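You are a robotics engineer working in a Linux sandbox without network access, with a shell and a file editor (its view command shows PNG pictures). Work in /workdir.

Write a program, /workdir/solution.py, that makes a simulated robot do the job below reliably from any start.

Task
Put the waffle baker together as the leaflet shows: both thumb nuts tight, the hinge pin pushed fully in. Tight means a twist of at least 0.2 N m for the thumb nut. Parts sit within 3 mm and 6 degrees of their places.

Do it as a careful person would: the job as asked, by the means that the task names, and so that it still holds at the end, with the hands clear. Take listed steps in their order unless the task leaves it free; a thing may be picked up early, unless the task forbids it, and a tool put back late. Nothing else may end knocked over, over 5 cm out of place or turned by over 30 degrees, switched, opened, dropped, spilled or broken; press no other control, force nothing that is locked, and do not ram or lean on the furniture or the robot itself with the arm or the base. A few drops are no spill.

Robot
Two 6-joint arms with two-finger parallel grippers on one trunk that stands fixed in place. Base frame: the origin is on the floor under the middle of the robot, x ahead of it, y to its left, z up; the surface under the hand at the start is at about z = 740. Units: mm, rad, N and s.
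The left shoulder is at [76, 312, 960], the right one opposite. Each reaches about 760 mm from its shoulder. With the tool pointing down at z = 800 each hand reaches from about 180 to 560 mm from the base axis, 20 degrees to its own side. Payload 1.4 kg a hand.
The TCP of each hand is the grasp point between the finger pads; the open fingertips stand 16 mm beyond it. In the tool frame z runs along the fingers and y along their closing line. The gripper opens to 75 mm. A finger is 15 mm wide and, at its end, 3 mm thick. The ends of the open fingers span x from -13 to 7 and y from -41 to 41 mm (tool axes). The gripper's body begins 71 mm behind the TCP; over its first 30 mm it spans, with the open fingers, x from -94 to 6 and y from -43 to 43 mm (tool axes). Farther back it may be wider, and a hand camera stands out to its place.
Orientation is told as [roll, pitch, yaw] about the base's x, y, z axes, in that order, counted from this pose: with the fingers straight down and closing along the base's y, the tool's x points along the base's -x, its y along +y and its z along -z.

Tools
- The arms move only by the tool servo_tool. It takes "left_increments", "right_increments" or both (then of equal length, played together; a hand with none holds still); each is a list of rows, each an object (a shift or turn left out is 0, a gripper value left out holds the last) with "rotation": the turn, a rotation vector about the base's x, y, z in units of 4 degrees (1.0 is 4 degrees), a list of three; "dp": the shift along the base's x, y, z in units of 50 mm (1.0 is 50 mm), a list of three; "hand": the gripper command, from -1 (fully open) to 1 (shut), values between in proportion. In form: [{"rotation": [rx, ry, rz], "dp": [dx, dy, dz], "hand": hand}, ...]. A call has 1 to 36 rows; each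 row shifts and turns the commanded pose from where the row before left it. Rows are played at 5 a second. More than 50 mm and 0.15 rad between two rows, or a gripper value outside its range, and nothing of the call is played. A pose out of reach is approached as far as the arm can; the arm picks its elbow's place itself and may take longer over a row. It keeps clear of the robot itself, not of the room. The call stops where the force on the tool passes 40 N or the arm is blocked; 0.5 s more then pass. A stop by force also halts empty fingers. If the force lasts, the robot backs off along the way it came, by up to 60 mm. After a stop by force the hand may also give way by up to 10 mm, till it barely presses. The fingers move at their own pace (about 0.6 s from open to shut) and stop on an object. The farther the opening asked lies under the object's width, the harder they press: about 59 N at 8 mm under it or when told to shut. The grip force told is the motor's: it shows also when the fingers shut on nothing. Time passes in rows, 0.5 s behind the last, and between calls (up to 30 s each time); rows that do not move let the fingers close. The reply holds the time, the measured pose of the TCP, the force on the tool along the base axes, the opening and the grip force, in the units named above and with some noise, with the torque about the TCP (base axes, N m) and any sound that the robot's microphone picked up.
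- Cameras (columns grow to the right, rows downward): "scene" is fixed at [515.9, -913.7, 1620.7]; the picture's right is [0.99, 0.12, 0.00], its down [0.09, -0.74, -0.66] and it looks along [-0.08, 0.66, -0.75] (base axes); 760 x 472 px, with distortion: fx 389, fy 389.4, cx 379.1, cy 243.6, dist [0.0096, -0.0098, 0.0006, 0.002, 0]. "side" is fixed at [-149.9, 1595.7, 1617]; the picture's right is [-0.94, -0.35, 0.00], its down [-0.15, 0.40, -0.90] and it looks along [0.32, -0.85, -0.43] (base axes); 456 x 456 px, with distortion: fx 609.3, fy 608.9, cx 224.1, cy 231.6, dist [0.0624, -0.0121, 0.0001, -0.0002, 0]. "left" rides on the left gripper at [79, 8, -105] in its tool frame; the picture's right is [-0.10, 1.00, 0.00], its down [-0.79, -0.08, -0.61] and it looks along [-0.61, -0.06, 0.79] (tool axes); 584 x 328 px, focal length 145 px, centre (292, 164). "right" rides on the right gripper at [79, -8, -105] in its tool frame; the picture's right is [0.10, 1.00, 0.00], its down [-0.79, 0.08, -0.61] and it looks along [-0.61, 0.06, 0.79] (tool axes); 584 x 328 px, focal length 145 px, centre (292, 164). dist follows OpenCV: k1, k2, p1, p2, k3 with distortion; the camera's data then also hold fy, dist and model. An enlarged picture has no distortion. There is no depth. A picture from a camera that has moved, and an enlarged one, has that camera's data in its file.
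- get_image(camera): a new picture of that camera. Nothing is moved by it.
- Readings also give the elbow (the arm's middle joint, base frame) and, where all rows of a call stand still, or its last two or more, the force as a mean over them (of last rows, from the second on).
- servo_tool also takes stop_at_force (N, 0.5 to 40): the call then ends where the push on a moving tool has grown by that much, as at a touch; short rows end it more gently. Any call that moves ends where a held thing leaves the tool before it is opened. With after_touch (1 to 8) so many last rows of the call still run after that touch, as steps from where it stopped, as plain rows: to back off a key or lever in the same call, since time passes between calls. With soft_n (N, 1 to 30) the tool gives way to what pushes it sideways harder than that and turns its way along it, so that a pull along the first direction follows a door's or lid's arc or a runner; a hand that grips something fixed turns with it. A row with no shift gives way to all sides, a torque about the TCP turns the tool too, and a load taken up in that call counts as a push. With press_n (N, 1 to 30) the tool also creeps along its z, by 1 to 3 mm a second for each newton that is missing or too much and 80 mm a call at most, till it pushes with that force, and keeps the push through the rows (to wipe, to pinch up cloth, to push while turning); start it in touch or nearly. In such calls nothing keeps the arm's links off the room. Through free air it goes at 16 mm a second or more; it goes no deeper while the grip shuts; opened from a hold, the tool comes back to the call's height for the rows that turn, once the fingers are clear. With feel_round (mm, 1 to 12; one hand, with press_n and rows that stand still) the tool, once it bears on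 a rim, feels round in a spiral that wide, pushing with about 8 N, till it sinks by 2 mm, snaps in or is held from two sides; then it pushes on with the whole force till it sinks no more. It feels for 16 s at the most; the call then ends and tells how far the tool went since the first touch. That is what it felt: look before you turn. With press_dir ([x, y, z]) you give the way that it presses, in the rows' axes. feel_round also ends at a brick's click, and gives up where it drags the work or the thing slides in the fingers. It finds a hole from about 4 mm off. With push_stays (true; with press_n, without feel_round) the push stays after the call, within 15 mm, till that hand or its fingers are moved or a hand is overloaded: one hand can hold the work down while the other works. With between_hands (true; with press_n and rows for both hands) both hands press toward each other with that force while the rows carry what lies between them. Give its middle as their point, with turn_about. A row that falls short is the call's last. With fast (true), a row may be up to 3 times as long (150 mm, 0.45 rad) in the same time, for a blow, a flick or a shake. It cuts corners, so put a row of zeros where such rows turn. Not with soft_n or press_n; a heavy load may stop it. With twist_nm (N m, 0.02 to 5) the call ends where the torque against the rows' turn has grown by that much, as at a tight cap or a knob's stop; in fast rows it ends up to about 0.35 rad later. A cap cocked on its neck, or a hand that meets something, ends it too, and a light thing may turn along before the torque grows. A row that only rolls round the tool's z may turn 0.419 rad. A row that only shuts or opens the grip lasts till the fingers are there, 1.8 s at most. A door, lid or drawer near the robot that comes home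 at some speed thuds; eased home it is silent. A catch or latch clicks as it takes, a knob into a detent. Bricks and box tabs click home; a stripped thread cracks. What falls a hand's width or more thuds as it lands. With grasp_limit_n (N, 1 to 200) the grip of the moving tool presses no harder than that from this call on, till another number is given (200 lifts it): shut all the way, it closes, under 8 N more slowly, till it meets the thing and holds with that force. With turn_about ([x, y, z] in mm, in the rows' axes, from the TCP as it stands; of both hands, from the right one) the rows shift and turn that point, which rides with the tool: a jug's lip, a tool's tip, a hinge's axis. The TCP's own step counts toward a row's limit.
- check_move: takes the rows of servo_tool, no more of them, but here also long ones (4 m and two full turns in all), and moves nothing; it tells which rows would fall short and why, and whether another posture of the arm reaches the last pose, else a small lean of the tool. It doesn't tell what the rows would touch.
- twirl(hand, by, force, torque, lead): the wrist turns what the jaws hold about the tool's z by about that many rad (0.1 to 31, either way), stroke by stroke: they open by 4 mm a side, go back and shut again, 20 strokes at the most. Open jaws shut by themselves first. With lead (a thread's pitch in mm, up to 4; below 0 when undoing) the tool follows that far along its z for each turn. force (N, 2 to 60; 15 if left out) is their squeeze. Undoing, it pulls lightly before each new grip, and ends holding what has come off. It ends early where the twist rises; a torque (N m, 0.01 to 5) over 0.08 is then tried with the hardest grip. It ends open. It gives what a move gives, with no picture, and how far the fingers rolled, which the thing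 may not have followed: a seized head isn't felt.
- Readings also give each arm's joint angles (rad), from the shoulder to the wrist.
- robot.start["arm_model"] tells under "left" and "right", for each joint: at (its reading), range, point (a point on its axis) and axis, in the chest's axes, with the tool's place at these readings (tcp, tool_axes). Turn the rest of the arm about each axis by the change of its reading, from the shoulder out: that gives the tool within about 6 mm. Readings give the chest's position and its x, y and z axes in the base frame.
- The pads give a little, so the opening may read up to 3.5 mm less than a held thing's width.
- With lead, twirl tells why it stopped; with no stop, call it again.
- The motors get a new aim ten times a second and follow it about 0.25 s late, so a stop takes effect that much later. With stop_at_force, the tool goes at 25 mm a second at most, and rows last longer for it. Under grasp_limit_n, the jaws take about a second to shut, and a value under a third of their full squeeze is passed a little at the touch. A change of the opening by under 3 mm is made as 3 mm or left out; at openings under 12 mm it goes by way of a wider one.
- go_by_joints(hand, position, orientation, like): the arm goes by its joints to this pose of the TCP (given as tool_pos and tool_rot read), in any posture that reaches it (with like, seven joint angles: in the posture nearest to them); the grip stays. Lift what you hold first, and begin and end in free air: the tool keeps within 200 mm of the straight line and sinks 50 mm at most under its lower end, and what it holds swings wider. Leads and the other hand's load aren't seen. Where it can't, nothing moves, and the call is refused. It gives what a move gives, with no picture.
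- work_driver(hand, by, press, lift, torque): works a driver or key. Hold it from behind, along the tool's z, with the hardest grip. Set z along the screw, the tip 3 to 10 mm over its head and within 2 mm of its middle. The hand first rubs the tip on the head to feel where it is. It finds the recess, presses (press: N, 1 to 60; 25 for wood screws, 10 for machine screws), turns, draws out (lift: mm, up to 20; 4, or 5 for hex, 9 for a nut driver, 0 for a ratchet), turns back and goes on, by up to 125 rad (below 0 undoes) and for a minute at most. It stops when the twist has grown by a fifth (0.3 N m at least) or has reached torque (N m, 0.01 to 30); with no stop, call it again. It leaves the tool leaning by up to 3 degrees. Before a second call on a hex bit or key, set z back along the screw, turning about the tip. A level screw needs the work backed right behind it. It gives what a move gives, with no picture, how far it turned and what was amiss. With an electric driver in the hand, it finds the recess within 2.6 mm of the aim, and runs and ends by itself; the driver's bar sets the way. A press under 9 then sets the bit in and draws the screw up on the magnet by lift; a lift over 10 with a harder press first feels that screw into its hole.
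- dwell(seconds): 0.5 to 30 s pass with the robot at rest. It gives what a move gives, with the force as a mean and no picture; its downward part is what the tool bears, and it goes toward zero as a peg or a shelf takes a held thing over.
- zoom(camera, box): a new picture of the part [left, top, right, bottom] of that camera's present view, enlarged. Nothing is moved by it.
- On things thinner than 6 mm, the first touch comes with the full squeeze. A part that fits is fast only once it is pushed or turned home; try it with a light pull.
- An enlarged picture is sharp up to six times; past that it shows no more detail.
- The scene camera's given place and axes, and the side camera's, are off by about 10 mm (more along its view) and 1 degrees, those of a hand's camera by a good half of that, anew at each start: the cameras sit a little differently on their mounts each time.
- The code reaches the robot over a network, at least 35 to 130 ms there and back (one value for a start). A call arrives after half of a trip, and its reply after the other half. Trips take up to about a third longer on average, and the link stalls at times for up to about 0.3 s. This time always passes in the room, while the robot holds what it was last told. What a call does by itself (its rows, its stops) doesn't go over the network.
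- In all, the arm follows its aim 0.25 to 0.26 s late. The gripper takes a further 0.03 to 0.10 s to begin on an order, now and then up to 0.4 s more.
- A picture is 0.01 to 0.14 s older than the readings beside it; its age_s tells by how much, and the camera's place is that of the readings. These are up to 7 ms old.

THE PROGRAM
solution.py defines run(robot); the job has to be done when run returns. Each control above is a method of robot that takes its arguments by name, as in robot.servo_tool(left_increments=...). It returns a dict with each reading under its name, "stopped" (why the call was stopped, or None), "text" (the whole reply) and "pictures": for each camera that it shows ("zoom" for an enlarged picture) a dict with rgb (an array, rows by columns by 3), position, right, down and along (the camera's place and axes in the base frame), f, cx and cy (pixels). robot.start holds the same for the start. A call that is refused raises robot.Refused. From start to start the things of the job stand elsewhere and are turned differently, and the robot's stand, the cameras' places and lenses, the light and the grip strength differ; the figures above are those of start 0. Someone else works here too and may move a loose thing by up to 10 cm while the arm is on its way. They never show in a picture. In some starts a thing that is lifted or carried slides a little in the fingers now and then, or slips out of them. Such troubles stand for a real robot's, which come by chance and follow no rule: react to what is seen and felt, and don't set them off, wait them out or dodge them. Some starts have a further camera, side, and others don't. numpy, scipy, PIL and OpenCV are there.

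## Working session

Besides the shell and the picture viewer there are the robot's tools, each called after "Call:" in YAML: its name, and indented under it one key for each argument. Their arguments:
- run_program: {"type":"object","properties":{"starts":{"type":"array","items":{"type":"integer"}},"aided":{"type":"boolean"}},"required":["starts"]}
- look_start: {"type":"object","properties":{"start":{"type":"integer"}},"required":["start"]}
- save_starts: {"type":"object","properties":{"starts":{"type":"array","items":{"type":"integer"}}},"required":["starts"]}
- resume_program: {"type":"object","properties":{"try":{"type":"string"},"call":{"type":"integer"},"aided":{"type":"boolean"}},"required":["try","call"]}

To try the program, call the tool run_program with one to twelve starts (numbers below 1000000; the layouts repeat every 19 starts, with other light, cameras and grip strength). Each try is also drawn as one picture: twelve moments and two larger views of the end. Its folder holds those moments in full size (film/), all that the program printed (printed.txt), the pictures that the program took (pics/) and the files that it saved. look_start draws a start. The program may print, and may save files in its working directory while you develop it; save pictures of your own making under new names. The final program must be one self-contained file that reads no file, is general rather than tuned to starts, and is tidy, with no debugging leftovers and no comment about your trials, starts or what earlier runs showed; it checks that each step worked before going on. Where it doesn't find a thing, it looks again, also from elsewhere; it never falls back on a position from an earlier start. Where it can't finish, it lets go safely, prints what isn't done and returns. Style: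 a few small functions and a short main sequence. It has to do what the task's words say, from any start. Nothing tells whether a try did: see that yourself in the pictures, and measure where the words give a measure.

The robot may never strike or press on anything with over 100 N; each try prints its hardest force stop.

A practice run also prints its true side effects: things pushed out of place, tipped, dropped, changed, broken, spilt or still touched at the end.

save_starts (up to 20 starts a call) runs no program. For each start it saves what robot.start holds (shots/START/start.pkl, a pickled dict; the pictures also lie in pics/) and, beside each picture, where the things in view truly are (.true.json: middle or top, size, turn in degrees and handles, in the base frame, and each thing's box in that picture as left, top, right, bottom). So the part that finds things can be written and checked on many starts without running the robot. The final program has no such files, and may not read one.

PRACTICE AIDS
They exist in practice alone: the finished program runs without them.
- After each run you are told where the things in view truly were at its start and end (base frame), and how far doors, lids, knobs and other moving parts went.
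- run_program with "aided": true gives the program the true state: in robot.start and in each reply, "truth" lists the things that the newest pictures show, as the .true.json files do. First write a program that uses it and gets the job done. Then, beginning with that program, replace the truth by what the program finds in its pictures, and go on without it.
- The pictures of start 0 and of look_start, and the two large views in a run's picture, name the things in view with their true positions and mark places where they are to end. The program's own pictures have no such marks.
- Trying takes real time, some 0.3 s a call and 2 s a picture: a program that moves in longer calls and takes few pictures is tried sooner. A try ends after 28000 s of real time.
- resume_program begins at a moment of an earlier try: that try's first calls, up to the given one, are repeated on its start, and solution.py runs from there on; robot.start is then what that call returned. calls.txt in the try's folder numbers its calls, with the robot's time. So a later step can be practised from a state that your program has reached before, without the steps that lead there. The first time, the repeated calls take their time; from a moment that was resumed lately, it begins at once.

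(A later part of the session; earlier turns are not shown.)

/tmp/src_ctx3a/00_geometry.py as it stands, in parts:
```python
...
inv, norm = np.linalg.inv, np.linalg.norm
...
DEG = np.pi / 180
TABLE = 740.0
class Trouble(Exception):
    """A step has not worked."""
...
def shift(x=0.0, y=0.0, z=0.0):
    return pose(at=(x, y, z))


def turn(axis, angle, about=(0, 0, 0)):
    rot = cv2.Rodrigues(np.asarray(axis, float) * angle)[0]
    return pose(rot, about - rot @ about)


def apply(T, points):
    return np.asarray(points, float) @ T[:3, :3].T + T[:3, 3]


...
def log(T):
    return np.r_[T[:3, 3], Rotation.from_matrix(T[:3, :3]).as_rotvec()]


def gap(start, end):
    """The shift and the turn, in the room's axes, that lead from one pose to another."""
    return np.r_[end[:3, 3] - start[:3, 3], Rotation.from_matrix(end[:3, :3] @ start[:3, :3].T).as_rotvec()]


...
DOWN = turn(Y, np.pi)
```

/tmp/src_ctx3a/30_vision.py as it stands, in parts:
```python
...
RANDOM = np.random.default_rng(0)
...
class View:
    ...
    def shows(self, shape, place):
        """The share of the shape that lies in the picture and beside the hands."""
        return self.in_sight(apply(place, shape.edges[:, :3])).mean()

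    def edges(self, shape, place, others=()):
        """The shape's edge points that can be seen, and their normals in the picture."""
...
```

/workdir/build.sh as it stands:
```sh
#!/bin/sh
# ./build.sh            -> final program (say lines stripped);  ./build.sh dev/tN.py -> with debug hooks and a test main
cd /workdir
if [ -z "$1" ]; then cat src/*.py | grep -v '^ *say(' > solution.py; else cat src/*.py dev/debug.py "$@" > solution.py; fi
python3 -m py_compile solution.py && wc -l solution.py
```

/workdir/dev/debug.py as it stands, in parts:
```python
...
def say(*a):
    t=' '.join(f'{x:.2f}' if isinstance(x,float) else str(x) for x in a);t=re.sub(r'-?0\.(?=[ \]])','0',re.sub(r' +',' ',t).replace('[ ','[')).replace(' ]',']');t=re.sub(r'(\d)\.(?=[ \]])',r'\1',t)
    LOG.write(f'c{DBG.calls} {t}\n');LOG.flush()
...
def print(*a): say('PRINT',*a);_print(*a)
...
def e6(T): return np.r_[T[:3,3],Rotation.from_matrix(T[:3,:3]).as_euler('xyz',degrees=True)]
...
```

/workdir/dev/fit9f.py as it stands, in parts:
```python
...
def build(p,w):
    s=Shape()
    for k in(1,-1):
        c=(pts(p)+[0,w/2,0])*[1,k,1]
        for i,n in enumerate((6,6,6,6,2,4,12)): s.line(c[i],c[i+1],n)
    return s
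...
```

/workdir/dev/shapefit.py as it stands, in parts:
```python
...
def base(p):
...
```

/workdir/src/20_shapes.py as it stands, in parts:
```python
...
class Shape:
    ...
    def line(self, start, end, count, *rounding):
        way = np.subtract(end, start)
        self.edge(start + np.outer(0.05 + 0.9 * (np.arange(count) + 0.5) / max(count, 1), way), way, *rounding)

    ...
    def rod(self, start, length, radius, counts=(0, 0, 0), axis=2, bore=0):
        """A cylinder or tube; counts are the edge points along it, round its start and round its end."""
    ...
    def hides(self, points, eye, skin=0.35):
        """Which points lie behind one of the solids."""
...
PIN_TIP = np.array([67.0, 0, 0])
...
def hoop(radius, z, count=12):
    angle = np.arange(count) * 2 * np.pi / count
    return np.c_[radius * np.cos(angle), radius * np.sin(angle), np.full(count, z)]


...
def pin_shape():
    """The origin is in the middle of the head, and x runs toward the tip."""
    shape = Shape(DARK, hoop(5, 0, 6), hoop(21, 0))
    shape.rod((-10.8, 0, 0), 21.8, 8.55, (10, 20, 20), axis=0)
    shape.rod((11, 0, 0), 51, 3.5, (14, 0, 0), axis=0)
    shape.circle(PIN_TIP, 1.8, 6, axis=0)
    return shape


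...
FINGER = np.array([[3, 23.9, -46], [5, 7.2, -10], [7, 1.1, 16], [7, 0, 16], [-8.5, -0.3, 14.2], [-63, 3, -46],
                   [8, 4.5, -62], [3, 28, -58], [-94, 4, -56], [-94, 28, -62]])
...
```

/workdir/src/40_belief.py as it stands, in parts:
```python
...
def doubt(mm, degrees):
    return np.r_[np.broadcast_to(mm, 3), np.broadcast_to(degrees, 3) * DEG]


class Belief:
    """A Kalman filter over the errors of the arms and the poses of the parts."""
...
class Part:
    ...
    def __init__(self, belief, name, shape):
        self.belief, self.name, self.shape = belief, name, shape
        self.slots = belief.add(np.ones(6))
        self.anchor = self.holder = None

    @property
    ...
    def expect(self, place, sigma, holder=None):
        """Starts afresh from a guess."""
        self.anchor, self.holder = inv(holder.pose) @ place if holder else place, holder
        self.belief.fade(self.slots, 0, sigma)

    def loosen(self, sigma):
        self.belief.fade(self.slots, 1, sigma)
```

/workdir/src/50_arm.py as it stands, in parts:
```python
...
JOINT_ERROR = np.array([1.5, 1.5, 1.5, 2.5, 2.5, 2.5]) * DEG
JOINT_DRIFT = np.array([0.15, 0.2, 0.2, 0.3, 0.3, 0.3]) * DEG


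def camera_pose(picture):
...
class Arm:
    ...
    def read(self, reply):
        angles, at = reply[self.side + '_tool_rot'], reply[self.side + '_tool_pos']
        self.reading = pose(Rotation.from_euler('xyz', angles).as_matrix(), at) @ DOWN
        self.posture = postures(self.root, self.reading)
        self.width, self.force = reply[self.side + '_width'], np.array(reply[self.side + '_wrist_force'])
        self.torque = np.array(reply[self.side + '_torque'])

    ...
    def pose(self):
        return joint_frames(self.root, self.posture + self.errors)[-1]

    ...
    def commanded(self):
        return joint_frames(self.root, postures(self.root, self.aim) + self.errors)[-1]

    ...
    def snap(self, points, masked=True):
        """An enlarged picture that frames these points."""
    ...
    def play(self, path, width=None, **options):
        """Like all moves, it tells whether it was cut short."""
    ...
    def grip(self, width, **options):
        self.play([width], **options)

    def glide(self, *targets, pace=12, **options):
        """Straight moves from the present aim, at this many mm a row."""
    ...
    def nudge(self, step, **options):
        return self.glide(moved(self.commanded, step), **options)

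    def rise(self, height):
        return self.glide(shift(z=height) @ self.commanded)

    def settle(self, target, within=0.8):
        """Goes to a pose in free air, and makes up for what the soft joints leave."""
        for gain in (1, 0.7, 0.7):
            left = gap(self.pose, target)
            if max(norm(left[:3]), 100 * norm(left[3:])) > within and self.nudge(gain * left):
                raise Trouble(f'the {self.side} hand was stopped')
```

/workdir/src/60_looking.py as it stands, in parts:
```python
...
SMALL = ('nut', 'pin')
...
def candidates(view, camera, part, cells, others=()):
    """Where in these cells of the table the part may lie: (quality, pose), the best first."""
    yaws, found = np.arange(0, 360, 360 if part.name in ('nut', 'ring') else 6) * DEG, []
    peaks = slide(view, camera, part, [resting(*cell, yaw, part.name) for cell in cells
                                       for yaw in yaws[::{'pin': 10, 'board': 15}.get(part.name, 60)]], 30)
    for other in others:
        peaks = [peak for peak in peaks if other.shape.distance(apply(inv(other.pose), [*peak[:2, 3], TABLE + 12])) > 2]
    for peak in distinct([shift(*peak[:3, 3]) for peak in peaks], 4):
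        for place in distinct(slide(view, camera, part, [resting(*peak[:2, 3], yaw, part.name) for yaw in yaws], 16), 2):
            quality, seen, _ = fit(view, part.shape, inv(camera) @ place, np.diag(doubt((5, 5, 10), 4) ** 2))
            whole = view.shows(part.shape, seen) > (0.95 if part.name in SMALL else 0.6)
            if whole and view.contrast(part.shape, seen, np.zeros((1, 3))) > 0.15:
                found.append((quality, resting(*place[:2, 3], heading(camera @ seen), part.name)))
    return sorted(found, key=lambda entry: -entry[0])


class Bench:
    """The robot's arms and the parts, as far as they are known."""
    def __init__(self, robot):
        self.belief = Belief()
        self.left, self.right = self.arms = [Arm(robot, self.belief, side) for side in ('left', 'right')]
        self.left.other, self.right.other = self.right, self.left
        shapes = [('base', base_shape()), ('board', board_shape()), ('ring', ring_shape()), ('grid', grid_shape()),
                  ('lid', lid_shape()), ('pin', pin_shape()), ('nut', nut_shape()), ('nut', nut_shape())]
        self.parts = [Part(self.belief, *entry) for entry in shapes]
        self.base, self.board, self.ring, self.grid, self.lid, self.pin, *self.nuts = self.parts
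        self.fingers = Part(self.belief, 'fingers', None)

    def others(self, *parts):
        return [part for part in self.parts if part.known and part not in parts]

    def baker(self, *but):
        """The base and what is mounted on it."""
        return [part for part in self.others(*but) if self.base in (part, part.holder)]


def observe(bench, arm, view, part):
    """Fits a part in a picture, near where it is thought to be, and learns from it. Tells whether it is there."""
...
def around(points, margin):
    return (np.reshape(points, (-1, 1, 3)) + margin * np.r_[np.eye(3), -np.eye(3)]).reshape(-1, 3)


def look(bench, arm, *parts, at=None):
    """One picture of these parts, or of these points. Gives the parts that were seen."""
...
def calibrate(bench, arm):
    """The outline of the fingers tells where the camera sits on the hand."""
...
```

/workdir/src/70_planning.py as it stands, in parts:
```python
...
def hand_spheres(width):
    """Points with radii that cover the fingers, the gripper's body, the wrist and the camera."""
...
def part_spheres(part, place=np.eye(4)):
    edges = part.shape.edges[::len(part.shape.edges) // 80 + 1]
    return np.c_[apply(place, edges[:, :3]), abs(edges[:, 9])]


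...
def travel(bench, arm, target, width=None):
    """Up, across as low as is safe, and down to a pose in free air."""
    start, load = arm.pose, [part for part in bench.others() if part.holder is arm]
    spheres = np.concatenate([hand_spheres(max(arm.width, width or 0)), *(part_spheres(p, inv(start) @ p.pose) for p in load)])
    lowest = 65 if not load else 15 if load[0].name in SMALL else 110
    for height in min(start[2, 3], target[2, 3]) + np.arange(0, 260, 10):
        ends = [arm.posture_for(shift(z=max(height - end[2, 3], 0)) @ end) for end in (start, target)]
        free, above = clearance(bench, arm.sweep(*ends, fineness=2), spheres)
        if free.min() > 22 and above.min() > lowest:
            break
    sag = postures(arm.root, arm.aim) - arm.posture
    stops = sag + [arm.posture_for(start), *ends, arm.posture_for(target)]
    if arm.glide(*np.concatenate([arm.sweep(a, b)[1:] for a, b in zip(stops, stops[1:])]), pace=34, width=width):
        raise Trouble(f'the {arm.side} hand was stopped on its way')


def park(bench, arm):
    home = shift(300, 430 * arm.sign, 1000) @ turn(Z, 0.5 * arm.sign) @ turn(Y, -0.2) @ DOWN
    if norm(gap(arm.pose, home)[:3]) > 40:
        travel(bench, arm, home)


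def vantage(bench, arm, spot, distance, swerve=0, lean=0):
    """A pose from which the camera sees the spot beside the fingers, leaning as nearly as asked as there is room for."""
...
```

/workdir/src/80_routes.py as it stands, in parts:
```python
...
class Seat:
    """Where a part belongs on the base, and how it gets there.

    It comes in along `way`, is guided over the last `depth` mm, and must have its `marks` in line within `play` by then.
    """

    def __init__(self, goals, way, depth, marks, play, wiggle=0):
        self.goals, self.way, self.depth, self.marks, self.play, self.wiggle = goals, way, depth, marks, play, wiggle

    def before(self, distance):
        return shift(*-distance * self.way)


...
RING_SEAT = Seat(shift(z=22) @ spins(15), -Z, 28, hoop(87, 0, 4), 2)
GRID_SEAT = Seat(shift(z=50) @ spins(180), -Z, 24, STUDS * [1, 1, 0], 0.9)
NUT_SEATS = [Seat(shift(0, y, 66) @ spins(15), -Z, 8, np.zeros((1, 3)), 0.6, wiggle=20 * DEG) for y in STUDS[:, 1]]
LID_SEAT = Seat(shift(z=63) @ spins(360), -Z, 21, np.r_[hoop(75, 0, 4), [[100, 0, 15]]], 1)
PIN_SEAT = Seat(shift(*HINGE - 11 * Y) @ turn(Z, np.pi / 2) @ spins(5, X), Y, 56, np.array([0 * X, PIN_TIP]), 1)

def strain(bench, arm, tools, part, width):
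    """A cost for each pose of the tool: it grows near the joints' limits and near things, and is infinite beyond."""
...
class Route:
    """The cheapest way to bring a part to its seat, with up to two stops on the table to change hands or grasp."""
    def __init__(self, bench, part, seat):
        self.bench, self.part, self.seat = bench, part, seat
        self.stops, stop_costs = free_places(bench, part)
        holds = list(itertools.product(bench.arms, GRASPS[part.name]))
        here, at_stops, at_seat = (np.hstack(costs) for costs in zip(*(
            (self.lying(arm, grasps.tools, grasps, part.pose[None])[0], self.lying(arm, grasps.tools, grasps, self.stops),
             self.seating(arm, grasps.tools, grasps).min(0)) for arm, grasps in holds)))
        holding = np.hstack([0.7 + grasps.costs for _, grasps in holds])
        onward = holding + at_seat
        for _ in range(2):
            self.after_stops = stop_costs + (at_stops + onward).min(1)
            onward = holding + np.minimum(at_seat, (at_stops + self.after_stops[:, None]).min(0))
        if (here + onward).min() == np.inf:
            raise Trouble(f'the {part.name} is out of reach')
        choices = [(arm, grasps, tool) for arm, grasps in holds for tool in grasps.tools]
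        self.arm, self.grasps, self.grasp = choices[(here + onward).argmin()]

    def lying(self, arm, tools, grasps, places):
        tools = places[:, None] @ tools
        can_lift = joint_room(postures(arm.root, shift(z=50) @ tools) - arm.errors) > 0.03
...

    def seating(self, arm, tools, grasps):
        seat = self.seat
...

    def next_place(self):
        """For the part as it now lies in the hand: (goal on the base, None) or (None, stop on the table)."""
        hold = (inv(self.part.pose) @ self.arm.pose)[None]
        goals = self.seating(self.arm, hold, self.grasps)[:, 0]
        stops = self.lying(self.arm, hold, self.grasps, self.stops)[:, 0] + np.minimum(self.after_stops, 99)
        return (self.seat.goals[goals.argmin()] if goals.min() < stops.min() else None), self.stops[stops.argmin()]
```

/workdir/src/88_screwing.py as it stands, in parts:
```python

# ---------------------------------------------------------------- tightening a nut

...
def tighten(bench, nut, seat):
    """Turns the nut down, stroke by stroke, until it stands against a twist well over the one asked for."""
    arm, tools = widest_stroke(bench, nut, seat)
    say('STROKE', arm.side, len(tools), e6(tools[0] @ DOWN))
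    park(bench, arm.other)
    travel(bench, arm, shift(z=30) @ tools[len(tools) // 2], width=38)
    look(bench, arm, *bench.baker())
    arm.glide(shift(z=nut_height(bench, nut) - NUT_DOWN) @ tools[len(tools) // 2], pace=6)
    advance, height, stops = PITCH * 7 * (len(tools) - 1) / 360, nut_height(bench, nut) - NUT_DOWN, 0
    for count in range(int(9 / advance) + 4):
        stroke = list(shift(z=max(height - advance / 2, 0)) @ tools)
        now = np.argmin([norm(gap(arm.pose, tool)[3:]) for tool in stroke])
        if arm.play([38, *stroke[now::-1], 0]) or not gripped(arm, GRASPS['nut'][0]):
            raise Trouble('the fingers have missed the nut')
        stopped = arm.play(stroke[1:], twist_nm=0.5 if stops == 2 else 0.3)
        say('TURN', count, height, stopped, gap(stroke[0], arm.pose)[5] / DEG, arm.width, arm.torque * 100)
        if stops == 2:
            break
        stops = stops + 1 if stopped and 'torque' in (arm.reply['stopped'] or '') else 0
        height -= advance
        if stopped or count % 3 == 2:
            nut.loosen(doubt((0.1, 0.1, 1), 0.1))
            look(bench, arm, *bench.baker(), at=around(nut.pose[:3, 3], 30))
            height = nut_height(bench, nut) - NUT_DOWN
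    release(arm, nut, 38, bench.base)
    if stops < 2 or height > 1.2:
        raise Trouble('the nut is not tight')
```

View /workdir/v/m.png

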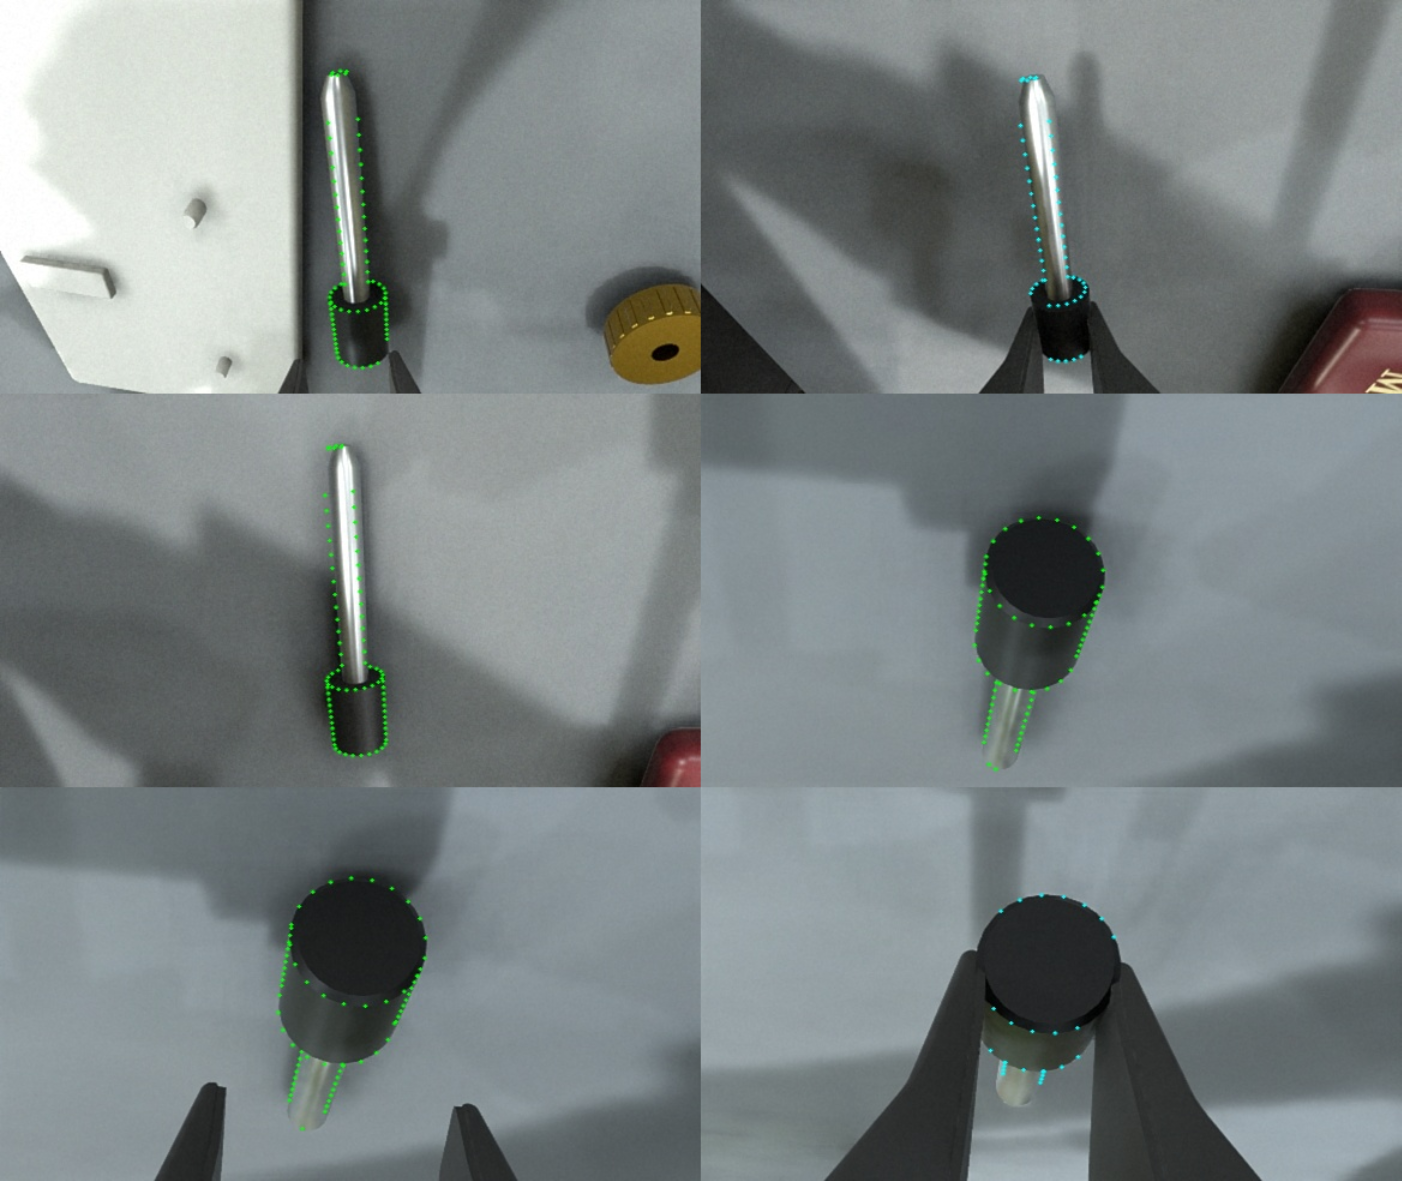

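```bash
cd /workdir && cat > dev/ed.py <<'E'
def sub(f,a,b):
    import glob
    f=glob.glob(f'/workdir/src/{f}*')[0] if f[0].isdigit() else f
    s=open(f).read();assert s.count(a)==1,(f,a,s.count(a));open(f,'w').write(s.replace(a,b))
E
python3 - <<'E'
exec(open('/workdir/dev/ed.py').read())
sub('20','''    shape.rod((-10.8, 0, 0), 21.8, 8.55, (10, 20, 20), axis=0)
    shape.rod((11, 0, 0), 51, 3.5, (14, 0, 0), axis=0)
''','''    shape.rod((-10.5, 0, 0), 21.5, 8.55, (12, 28, 28), axis=0)
    shape.rod((11, 0, 0), 51, 3.5, (20, 0, 14), axis=0)
''')
sub('60','''    def baker(self, *but):''','''    def nearest_arm(self, point):
        return self.left if point[1] > 0 else self.right

    def load(self, arm):
        return next((part for part in self.others() if part.holder is arm), None)

    def baker(self, *but):''')
sub('60','''        peaks = [peak for peak in peaks if other.shape.distance(apply(inv(other.pose), [*peak[:2, 3], TABLE + 12])) > 2]
''','''        back = inv(other.pose)
        peaks = [peak for peak in peaks
                 if not other.shape.hides(apply(back, [[*peak[:2, 3], TABLE + 12]]), (back @ camera)[:3, 3], skin=-2)]
''')
sub('70','''    start, load = arm.pose, [part for part in bench.others() if part.holder is arm]
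    spheres = np.concatenate([hand_spheres(max(arm.width, width or 0)), *(part_spheres(p, inv(start) @ p.pose) for p in load)])
    lowest = 65 if not load else 15 if load[0].name in SMALL else 110
''','''    start, load, spheres, lowest = arm.pose, bench.load(arm), hand_spheres(max(arm.width, width or 0)), 65
    if load:
        spheres, lowest = np.r_[spheres, part_spheres(load, inv(start) @ load.pose)], 15 if load.name in SMALL else 110
''')
sub('40','''        self.anchor = self.holder = None
''','''        self.anchor, self.holder, self.mishaps = None, None, 0
''')
sub('80','''        holding = np.hstack([0.7 + grasps.costs for _, grasps in holds])
''','''        holding = np.hstack([0.7 + grasps.costs for _, grasps in holds]) + 0.15 * part.mishaps * RANDOM.random(len(here))
''')
sub('80','''    It comes in along `way`, is guided over the last `depth` mm, and must have its `marks` in line within `play` by then.
    """

    def __init__(self, goals, way, depth, marks, play, wiggle=0):
        self.goals, self.way, self.depth, self.marks, self.play, self.wiggle = goals, way, depth, marks, play, wiggle
''','''    It comes in along `way`, is guided over the last `depth` mm, and must have its `marks` in line within `play` by then.
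    It is turned to and fro by `wiggle` as it goes in, and may be let go with `slack` mm of the way left.
    """

    def __init__(self, goals, way, depth, marks, play, wiggle=0, slack=1.5):
        self.goals, self.way, self.depth, self.marks = goals, way, depth, marks
        self.play, self.wiggle, self.slack = play, wiggle, slack
''')
sub('80',"np.array([0 * X, PIN_TIP]), 1)","np.array([0 * X, PIN_TIP]), 1.3, slack=35)")
sub('80','''    def next_place(self):
        """For the part as it now lies in the hand: (goal on the base, None) or (None, stop on the table)."""
        hold = (inv(self.part.pose) @ self.arm.pose)[None]
        goals = self.seating(self.arm, hold, self.grasps)[:, 0]
        stops = self.lying(self.arm, hold, self.grasps, self.stops)[:, 0] + np.minimum(self.after_stops, 99)
        return (self.seat.goals[goals.argmin()] if goals.min() < stops.min() else None), self.stops[stops.argmin()]
''','''    def next_place(self):
        """For the part as it now lies in the hand: its goal on the base, or None if it has to stop first, and the stop."""
        hold = (inv(self.part.pose) @ self.arm.pose)[None]
        goals = self.seating(self.arm, hold, self.grasps)[:, 0]
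        stops = self.lying(self.arm, hold, self.grasps, self.stops)[:, 0] + np.minimum(self.after_stops, 99)
        return (self.seat.goals[goals.argmin()] if goals.min() < stops.min() else None), self.stops[stops.argmin()]
''')
E
cat > src/75_finding.py <<'E'


# ---------------------------------------------------------------- finding the parts

SPOTS = np.array([(x, side * y, TABLE) for side in (1, -1) for x, y in (
    (530, 60), (500, 260), (520, 500), (300, 500), (290, 300), (320, 100), (640, 200), (640, 420), (420, 400), (430, 620))])


def on_table(name):
    """How closely a lying part keeps to its guess. The small parts may lie on the board, or against it."""
    return {'nut': doubt((6, 6, 6), 0.5), 'pin': doubt(6, (0.5, 12, 8))}.get(name, doubt((10, 10, 0.3), (0.2, 0.2, 4)))


def face(bench, spot, distance, swerve=0):
    """Brings a camera over a spot, and gives its arm."""
    arm = bench.nearest_arm(spot)
    park(bench, arm.other)
    travel(bench, arm, vantage(bench, arm, spot, distance, swerve), width=0)
    return arm


def spot_parts(bench, spot, distance, parts, swerve=0):
    """Looks at the table round a spot, and notes which of the parts lie there."""
    arm, reach = face(bench, spot, distance, swerve), 0.45 * distance
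    cells = spot + np.array(list(itertools.product(*[np.arange(-300, 301, 60)] * 2, [0])))
    cells = cells[norm(cells - spot, axis=1) < reach + 30]
    view = arm.snap(spot + hoop(reach * (1.4 if bench.base in parts else 0.8), 0))
    for part in bench.others(*parts):
        if not part.holder and part.name not in SMALL and view.shows(part.shape, inv(arm.camera) @ part.pose) > 0.4:
            observe(bench, arm, view, part)
    for part in parts:
        part.anchor = part.holder = None
        for quality, place in candidates(view, arm.camera, part, cells[:, :2], bench.others())[:1]:
            part.expect(place, on_table(part.name))
            if quality < 0.33 or not observe(bench, arm, view, part):
                part.anchor = None


def confirm(bench, part, swerve):
    """Looks again from nearer, straight at the place where the part has just been seen."""
    distance = {'base': 440, 'nut': 230, 'pin': 230}.get(part.name, 360)
    spot_parts(bench, np.r_[part.pose[:2, 3], TABLE], distance, [part], swerve)


def survey(bench, parts, first):
    """Looks over the table from a first spot outward, and then again from other sides, until the parts are found."""
    first = np.r_[first[:2], TABLE]
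    for swerve, spot in itertools.product((0, -30), sorted([first, *SPOTS], key=lambda spot: norm(spot - first))):
        missing = [part for part in parts if not part.known]
        if missing:
            spot_parts(bench, spot, 440, missing, swerve)
        for part in missing:
            if part.known:
                confirm(bench, part, swerve + 25)


def find_all(bench):
    survey(bench, [bench.base], (540, 10))
    if not bench.base.known:
        raise Trouble('the base is nowhere to be seen')
    survey(bench, [bench.lid, bench.grid], apply(bench.base.pose, (-50, -360, 0)))
    survey(bench, [bench.ring, bench.board, *bench.nuts, bench.pin], apply(bench.base.pose, (-80, 350, 0)))
    bench.nuts.sort(key=lambda nut: -nut.pose[1, 3] if nut.known else 0)
    say('FOUND', [p.name for p in bench.parts if p.known])


def look_again(bench, part, sigma):
    """Looks for a part that may have shifted, ever more widely and from three sides. Tells whether it is there."""
    for wider, swerve in ((0.3, 0), (1, 25), (1, -25)):
        arm = face(bench, part.pose[:3, 3], 240 if part.name in SMALL else 400, swerve)
        part.loosen(wider * sigma)
        frame = around(apply(part.pose, part.shape.edges[:, :3]), 20 + wider * sigma[0])
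        if part in look(bench, arm, *bench.baker(part) * (part is not bench.base), part, at=frame):
            return True
    return False
E
cat > src/85_handling.py <<'E'


# ---------------------------------------------------------------- handling the parts

def tool_for(part, place):
    """Where the hand must be for the part that it holds to be at this place."""
    return place @ inv(part.pose) @ part.holder.pose


def gripped(arm, grasps):
    return max(grasps.thickness - 4, EMPTY) < arm.width < grasps.thickness + 3


def take(bench, arm, part, grasps, grasp):
    park(bench, arm.other)
    travel(bench, arm, shift(z=45) @ part.pose @ grasp, grasps.opening)
    for height in (24, 20):
        if not look(bench, arm, part):
            raise Trouble(f'the {part.name} is not where it was')
        arm.settle(shift(z=height) @ part.pose @ grasp)
    arm.nudge(gap(arm.pose, part.pose @ grasp), pace=5, stop_at_force=20)
    say('DOWN', e6(inv(part.pose @ grasp) @ arm.pose), arm.force)
    arm.grip(0)
    say('GRIP', arm.width, e6(inv(part.pose @ grasp) @ arm.pose), arm.force)
    if not gripped(arm, grasps):
        raise Trouble(f'the fingers have missed the {part.name}')
    part.expect(part.pose, doubt(2, 3), arm)
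    arm.rise(25)
    check_hold(bench, arm, part)


def check_hold(bench, arm, part):
    if arm.width < EMPTY or not look(bench, arm, part):
        raise Trouble(f'the {part.name} has slipped')


def release(bench, arm, holder=None):
    """Takes the load off the fingers, opens them a little and draws them back."""
    arm.play([arm.pose, arm.width + (4.5 if arm.width < 6 else 11)])
    part = bench.load(arm)
    if part:
        part.expect(part.pose, doubt(2, 2), holder)
    arm.glide(shift(z=25) @ arm.commanded @ shift(z=-5), shift(z=45) @ arm.commanded @ shift(z=-15))


def put_down(bench, arm, part, place):
    travel(bench, arm, tool_for(part, shift(z=25) @ place))
    look(bench, arm, part)
    arm.settle(tool_for(part, shift(z=10) @ place), within=1.5)
    arm.nudge(gap(arm.pose, tool_for(part, shift(z=-3) @ place)), pace=4, stop_at_force=20)
    release(bench, arm)
    look(bench, arm, part)


def misfit(bench, part, seat, goal):
    """How far the part has yet to go along its way in, and how far its marks are out of line."""
    errors = apply(inv(bench.base.pose) @ part.pose, seat.marks) - apply(goal, seat.marks)
    return -(errors @ seat.way).mean(), norm(np.cross(errors, seat.way), axis=1).max()


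def sits(bench, part, seat):
    fits = [misfit(bench, part, seat, goal) for goal in seat.goals]
    say('SITS', part.name, *min(fits, key=lambda f: f[1]))
    return any(distance < seat.slack and miss < 2.8 for distance, miss in fits)


def post_observer(bench, arm, part, seat):
    """Brings the free hand's camera to the seat, and takes stock of the baker with both cameras."""
    spot = apply(bench.base.pose @ seat.goals[0], seat.marks).mean(0)
    travel(bench, arm.other, vantage(bench, arm.other, spot, 290, lean=55 if part.name == 'nut' else 35), width=0)
    for mounted in bench.baker(part):
        mounted.loosen(doubt((0.7, 0.7, 0.1), (0.05, 0.05, 0.4)))
    if not any([look(bench, eye, *bench.baker(part)) for eye in (arm, arm.other)]):
        raise Trouble('the base is not where it was')


def watch(bench, arm, part, seat):
    """Sees from two sides how the part stands to the baker. Tells whether it was seen."""
    part.loosen(doubt(0.4, 0.4))
    seen = [look(bench, eye, *bench.baker(part), part, at=around(apply(part.pose, seat.marks), 30)) for eye in (arm, arm.other)]
    return part in seen[0] + seen[1]


def insert(bench, arm, part, seat, goal):
    """Steers the part into its seat by sight, step by step, and backs off where it catches."""
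    way, distance = bench.base.pose[:3, :3] @ seat.way, seat.depth
    for count in range(40):
        if arm.width < EMPTY or not (watch(bench, arm, part, seat) or watch(bench, arm, part, seat)):
            break
        distance, miss = misfit(bench, part, seat, goal)
        pressed, inside = gap(arm.pose, arm.commanded)[:3] @ way, distance < seat.depth - 1.2
        say('INS', count, 'd', distance, 'miss', miss, 'pressed', pressed, arm.force)
        if distance < 0.5 or distance < 1.5 and pressed > 2 or distance < seat.slack and pressed > 20:
            return
        if pressed > (25 if part.name == 'pin' else 7):
            wanted = seat.depth + 3
        elif inside:
            wanted = max(distance - min(seat.depth / 3, 14), -2)
            goal = goal @ turn(Z, seat.wiggle * (-1) ** count)
        else:
            wanted = seat.depth + 2 + min(miss, 8) if miss > seat.play else min(distance - 2.5, seat.depth + 3)
        step = gap(arm.pose, tool_for(part, bench.base.pose @ seat.before(distance) @ goal))
        arm.nudge(0.7 * step + np.r_[(distance - wanted) * way, 0, 0, 0], pace=20 if inside and seat.wiggle else 4)
    arm.glide(arm.pose, shift(*(distance - seat.depth - 20) * way) @ arm.pose, pace=6)
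    raise Trouble(f'the {part.name} has not gone in')


def carry(bench, part, seat):
    """Takes the part to its seat, or to a stop on the table on the way there."""
    route = part.route = Route(bench, part, seat)
    arm = route.arm
    say('ROUTE', part.name, arm.side, e6(route.grasp @ DOWN))
    take(bench, arm, part, route.grasps, route.grasp)
    say('HELD', arm.width, e6(inv(part.pose) @ arm.pose @ inv(route.grasp)))
    goal, stop = route.next_place()
    if goal is None:
        say('STAGE', e6(stop))
        return put_down(bench, arm, part, stop)
    travel(bench, arm, tool_for(part, bench.base.pose @ seat.before(seat.depth + 18) @ goal))
    check_hold(bench, arm, part)
    post_observer(bench, arm, part, seat)
    insert(bench, arm, part, seat, goal)
    release(bench, arm, bench.base)
    if not (watch(bench, arm, part, seat) and sits(bench, part, seat)):
        raise Trouble(f'the {part.name} does not sit')
E
cat > src/90_main.py <<'E'


# ---------------------------------------------------------------- the job

def let_go(bench):
    """Puts down what is still held, and draws both hands back."""
    for arm in sorted(bench.arms, key=lambda arm: bench.load(arm) is not None):
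        part = bench.load(arm)
        if part and arm.width > EMPTY:
            put_down(bench, arm, part, part.route.next_place()[1])
        elif part or arm.pose[2, 3] < TABLE + 120:
            release(bench, arm)
        park(bench, arm)


def take_stock(bench, part, seat):
    """Finds out anew where the base and the part are."""
    if not look_again(bench, bench.base, doubt((40, 40, 0), (0, 0, 5))):
        raise Trouble('the base is not to be seen')
    last = part.pose if part.known else bench.base.pose
    goal = min(bench.base.pose @ seat.goals, key=lambda goal: norm(gap(goal, last)[3:]))
    if part.known and norm(gap(goal, last)[:2]) < 70:
        for guess in (last, goal):
            part.expect(guess, doubt(2, 2), bench.base)
            if look_again(bench, part, doubt(12, 8)):
                part.expect(part.pose, doubt(1, 1), bench.base if sits(bench, part, seat) else None)
                return
    part.anchor = part.holder = None
    survey(bench, [part], last[:3, 3])


def install(bench, part, seat, fasten=None):
    """Works on one part until it sits and is fast. After a mishap it takes stock and goes on from there."""
    in_doubt = False
    for _ in range(14):
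        try:
            if in_doubt:
                let_go(bench)
                take_stock(bench, part, seat)
                in_doubt = False
            if not part.known:
                break
            if part.holder is bench.base:
                return fasten and fasten(bench, part, seat)
            carry(bench, part, seat)
        except (Trouble, bench.robot.Refused) as trouble:
            print(f'Mishap: {trouble}.')
            in_doubt, part.mishaps = True, part.mishaps + 1
    raise Trouble(f'the {part.name} could not be ' + ('fitted' if part.known else 'found'))


def run(robot):
    bench = Bench(robot)
    left_to_do = ['drip ring', 'grid', 'left thumb nut', 'right thumb nut', 'lid', 'hinge pin']
    try:
        for arm in bench.arms:
            park(bench, arm)
            calibrate(bench, arm)
        find_all(bench)
        for step in ((bench.ring, RING_SEAT), (bench.grid, GRID_SEAT), *zip(bench.nuts, NUT_SEATS, [tighten] * 2),
                     (bench.lid, LID_SEAT), (bench.pin, PIN_SEAT, push_home)):
            install(bench, *step)
            say('DONE', left_to_do[0])
            left_to_do.pop(0)
        print('The waffle baker is together.')
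    except (Trouble, robot.Refused) as trouble:
        print(f'Giving up, as {trouble}. Not done: {", ".join(left_to_do)}.')
    try:
        let_go(bench)
    except (Trouble, robot.Refused) as trouble:
        print(f'The hands may not be clear: {trouble}.')
E
python3 - <<'E'
exec(open('/workdir/dev/ed.py').read())
sub('88','tightening a nut','making the nuts and the pin fast')
sub('88','    release(arm, nut, 38, bench.base)\n','    release(bench, arm)\n')
open('/workdir/src/88_screwing.py','a').write('''

def push_home(bench, pin, seat):
    """Pushes on the pin's head with the shut fingertips, ever harder, until it is seen to lie against the post."""
    head_end = bench.base.pose @ seat.goals @ shift(-10.8)
    tools = np.concatenate([head_end @ turn(Y, -lean * DEG) @ DOWN @ shift(*-FINGER[4]) for lean in (45, 40, 35, 30)])
    costs = np.array([strain(bench, arm, tools, pin, 0) + 0.3 * abs(tools[:, 2, 1]) for arm in bench.arms])
    arm, tool = bench.arms[costs.min(1).argmin()], tools[costs.min(0).argmin()]
    way = bench.base.pose[:3, :3] @ seat.way
    park(bench, arm.other)
    for beyond in (8, 25, 45):
        behind = shift(*-(misfit(bench, pin, seat, seat.goals[0])[0] + 20) * way) @ tool
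        travel(bench, arm, behind, width=0)
        look(bench, arm, *bench.baker(), at=around(pin.pose[:3, 3], 50))
        arm.settle(behind)
        arm.nudge(gap(behind, shift(*beyond * way) @ tool), pace=4)
        say('PUSHED', e6(inv(head_end[0]) @ arm.pose @ shift(*FINGER[4])), arm.force)
        arm.glide(behind, shift(z=50) @ behind)
        if not look_again(bench, pin, doubt((norm(gap(behind, tool)) - 14, 1, 1), 1)):
            break
        say('HOME', *misfit(bench, pin, seat, seat.goals[0]))
        if misfit(bench, pin, seat, seat.goals[0])[0] < 1:
            return
    raise Trouble('the pin is not fully in')
''')
sub('60','''        self.belief = Belief()
''','''        self.robot, self.belief = robot, Belief()
''')
sub('40','self.anchor, self.holder, self.mishaps = None, None, 0','self.anchor, self.holder, self.route, self.mishaps = None, None, None, 0')
sub('50','''JOINT_DRIFT = np.array([0.15, 0.2, 0.2, 0.3, 0.3, 0.3]) * DEG
''','''JOINT_DRIFT = np.array([0.15, 0.2, 0.2, 0.3, 0.3, 0.3]) * DEG
EMPTY = 0.8  # shut fingers that hold nothing read less than this
''')
E
```

```text
(no output)
```

```bash
cd /workdir && python3 - <<'E'
exec(open('/workdir/dev/ed.py').read())
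s=open('/workdir/src/88_screwing.py').read();s=s[:s.index('def push_home')]
open('/workdir/src/88_screwing.py','w').write(s+'''def push_home(bench, pin, seat):
    """Pushes on the pin's head with the shut fingertips, ever harder, until it is seen to lie against the post."""
    head_end = bench.base.pose @ seat.goals @ shift(-10.8)
    tools = np.concatenate([head_end @ turn(Y, -lean * DEG) @ DOWN @ shift(*-FINGER[4]) for lean in (45, 40, 35, 30)])
    costs = np.array([strain(bench, arm, tools, pin, 0) + 0.3 * abs(tools[:, 2, 1]) for arm in bench.arms])
    arm, tool = bench.arms[costs.min(1).argmin()], tools[costs.min(0).argmin()]
    way, goal = bench.base.pose[:3, :3] @ seat.way, seat.goals[0]
    park(bench, arm.other)
    for beyond in (8, 25, 45):
        out = max(misfit(bench, pin, seat, goal)[0], 0)
        behind = shift(*-(out + 20) * way) @ tool
        travel(bench, arm, shift(z=40) @ behind, width=0)
        look(bench, arm, *bench.baker(), at=around(pin.pose[:3, 3], 50))
        arm.settle(behind)
        arm.nudge(gap(behind, shift(*beyond * way) @ tool), pace=4)
        say('PUSHED', e6(inv(head_end[0]) @ arm.pose @ shift(*FINGER[4])), arm.force)
        arm.glide(behind, shift(z=70) @ behind)
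        pin.expect(bench.base.pose @ seat.before(out / 2) @ goal, doubt((out / 2 + 3, 0.2, 0.2), 0.3), bench.base)
        seen = look(bench, arm, *bench.baker(), at=around(pin.pose[:3, 3], 50))
        say('HOME', *misfit(bench, pin, seat, goal))
        if pin in seen and misfit(bench, pin, seat, goal)[0] < 1:
            return
    raise Trouble('the pin is not fully in')
''')
sub('75','''def face(bench, spot, distance, swerve=0):
    """Brings a camera over a spot, and gives its arm."""
    arm = bench.nearest_arm(spot)
    park(bench, arm.other)
    travel(bench, arm, vantage(bench, arm, spot, distance, swerve), width=0)
    return arm
''','''def face(bench, arm, spot, distance, swerve):
    park(bench, arm.other)
    travel(bench, arm, vantage(bench, arm, spot, distance, swerve), width=0)
''')
sub('75','''    arm, reach = face(bench, spot, distance, swerve), 0.45 * distance
''','''    arm, reach = bench.nearest_arm(spot), 0.45 * distance
    face(bench, arm, spot, distance, swerve)
''')
sub('75','''    for wider, swerve in ((0.3, 0), (1, 25), (1, -25)):
        arm = face(bench, part.pose[:3, 3], 240 if part.name in SMALL else 400, swerve)
''','''    first = bench.nearest_arm(part.pose[:3, 3])
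    for arm, swerve, wider in ((first, 0, 0.3), (first, 25, 1), (first.other, 0, 1)):
        face(bench, arm, part.pose[:3, 3], 240 if part.name in SMALL else 400, swerve)
''')
E
echo '
run=wrap(run)' > dev/full.py
cat > sum.py <<'E'
import sys,glob,re
# python3 sum.py 024  -> compact story of each run
for f in sorted(glob.glob(f'/workdir/runs/{sys.argv[1]}*/log.txt'),key=lambda f:int(f.split('start')[1].split('/')[0])):
    out=[];ins=[];turn=0
    for l in open(f):
        l=l.rstrip();w=l.split()
        if len(w)<2: continue
        if w[1]=='INS': ins.append(w);continue
        if w[1]=='TURN': turn+=1;continue
        if re.match(r'o\d+$',w[1]): continue
        if w[1] in('HELD','STAGE','DOWN','GRIP','TEXT','DONE','PUSHED') or w[1]=='STOP' and 'torque' in l: continue
        if ins: out.append(f'i{len(ins)} d{float(ins[-1][4]):.1f} p{max(float(i[8]) for i in ins):.0f}');ins=[]
        if turn: out.append(f't{turn}');turn=0
        if w[1]=='FOUND':
            if len(w)<10: out.append(l)
            continue
        if w[1]=='ROUTE': out.append(f'| {w[0]} {w[2].upper()} {w[3][0]}');continue
        if w[1]=='STROKE': out.append(f'screw {w[2][0]}{w[3]}');continue
        if w[1] in('SITS','HOME'): out.append(f'{w[1][0].lower()}({float(w[-2]):.1f},{float(w[-1]):.1f})');continue
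        if not re.match(r'c\d+$',w[0]):
            if 'Error' in l or 'Trouble' in l or 'Refused' in l: out.append(l[:150])
            continue
        if w[1]=='cpu': out.append(f'[{w[0]} cpu{w[2]} real{w[4]} pics{w[6]} clk{w[8][:-3]}]');continue
        out.append('<'+re.sub(r'PRINT |STOP stopped in |; the commanded.*|Mishap: |The waffle baker is ','',l)[:130]+'>')
    print(f.split('/')[-2]+':',' '.join(out))
E
./build.sh dev/full.py
```

```text
1412 solution.py
```

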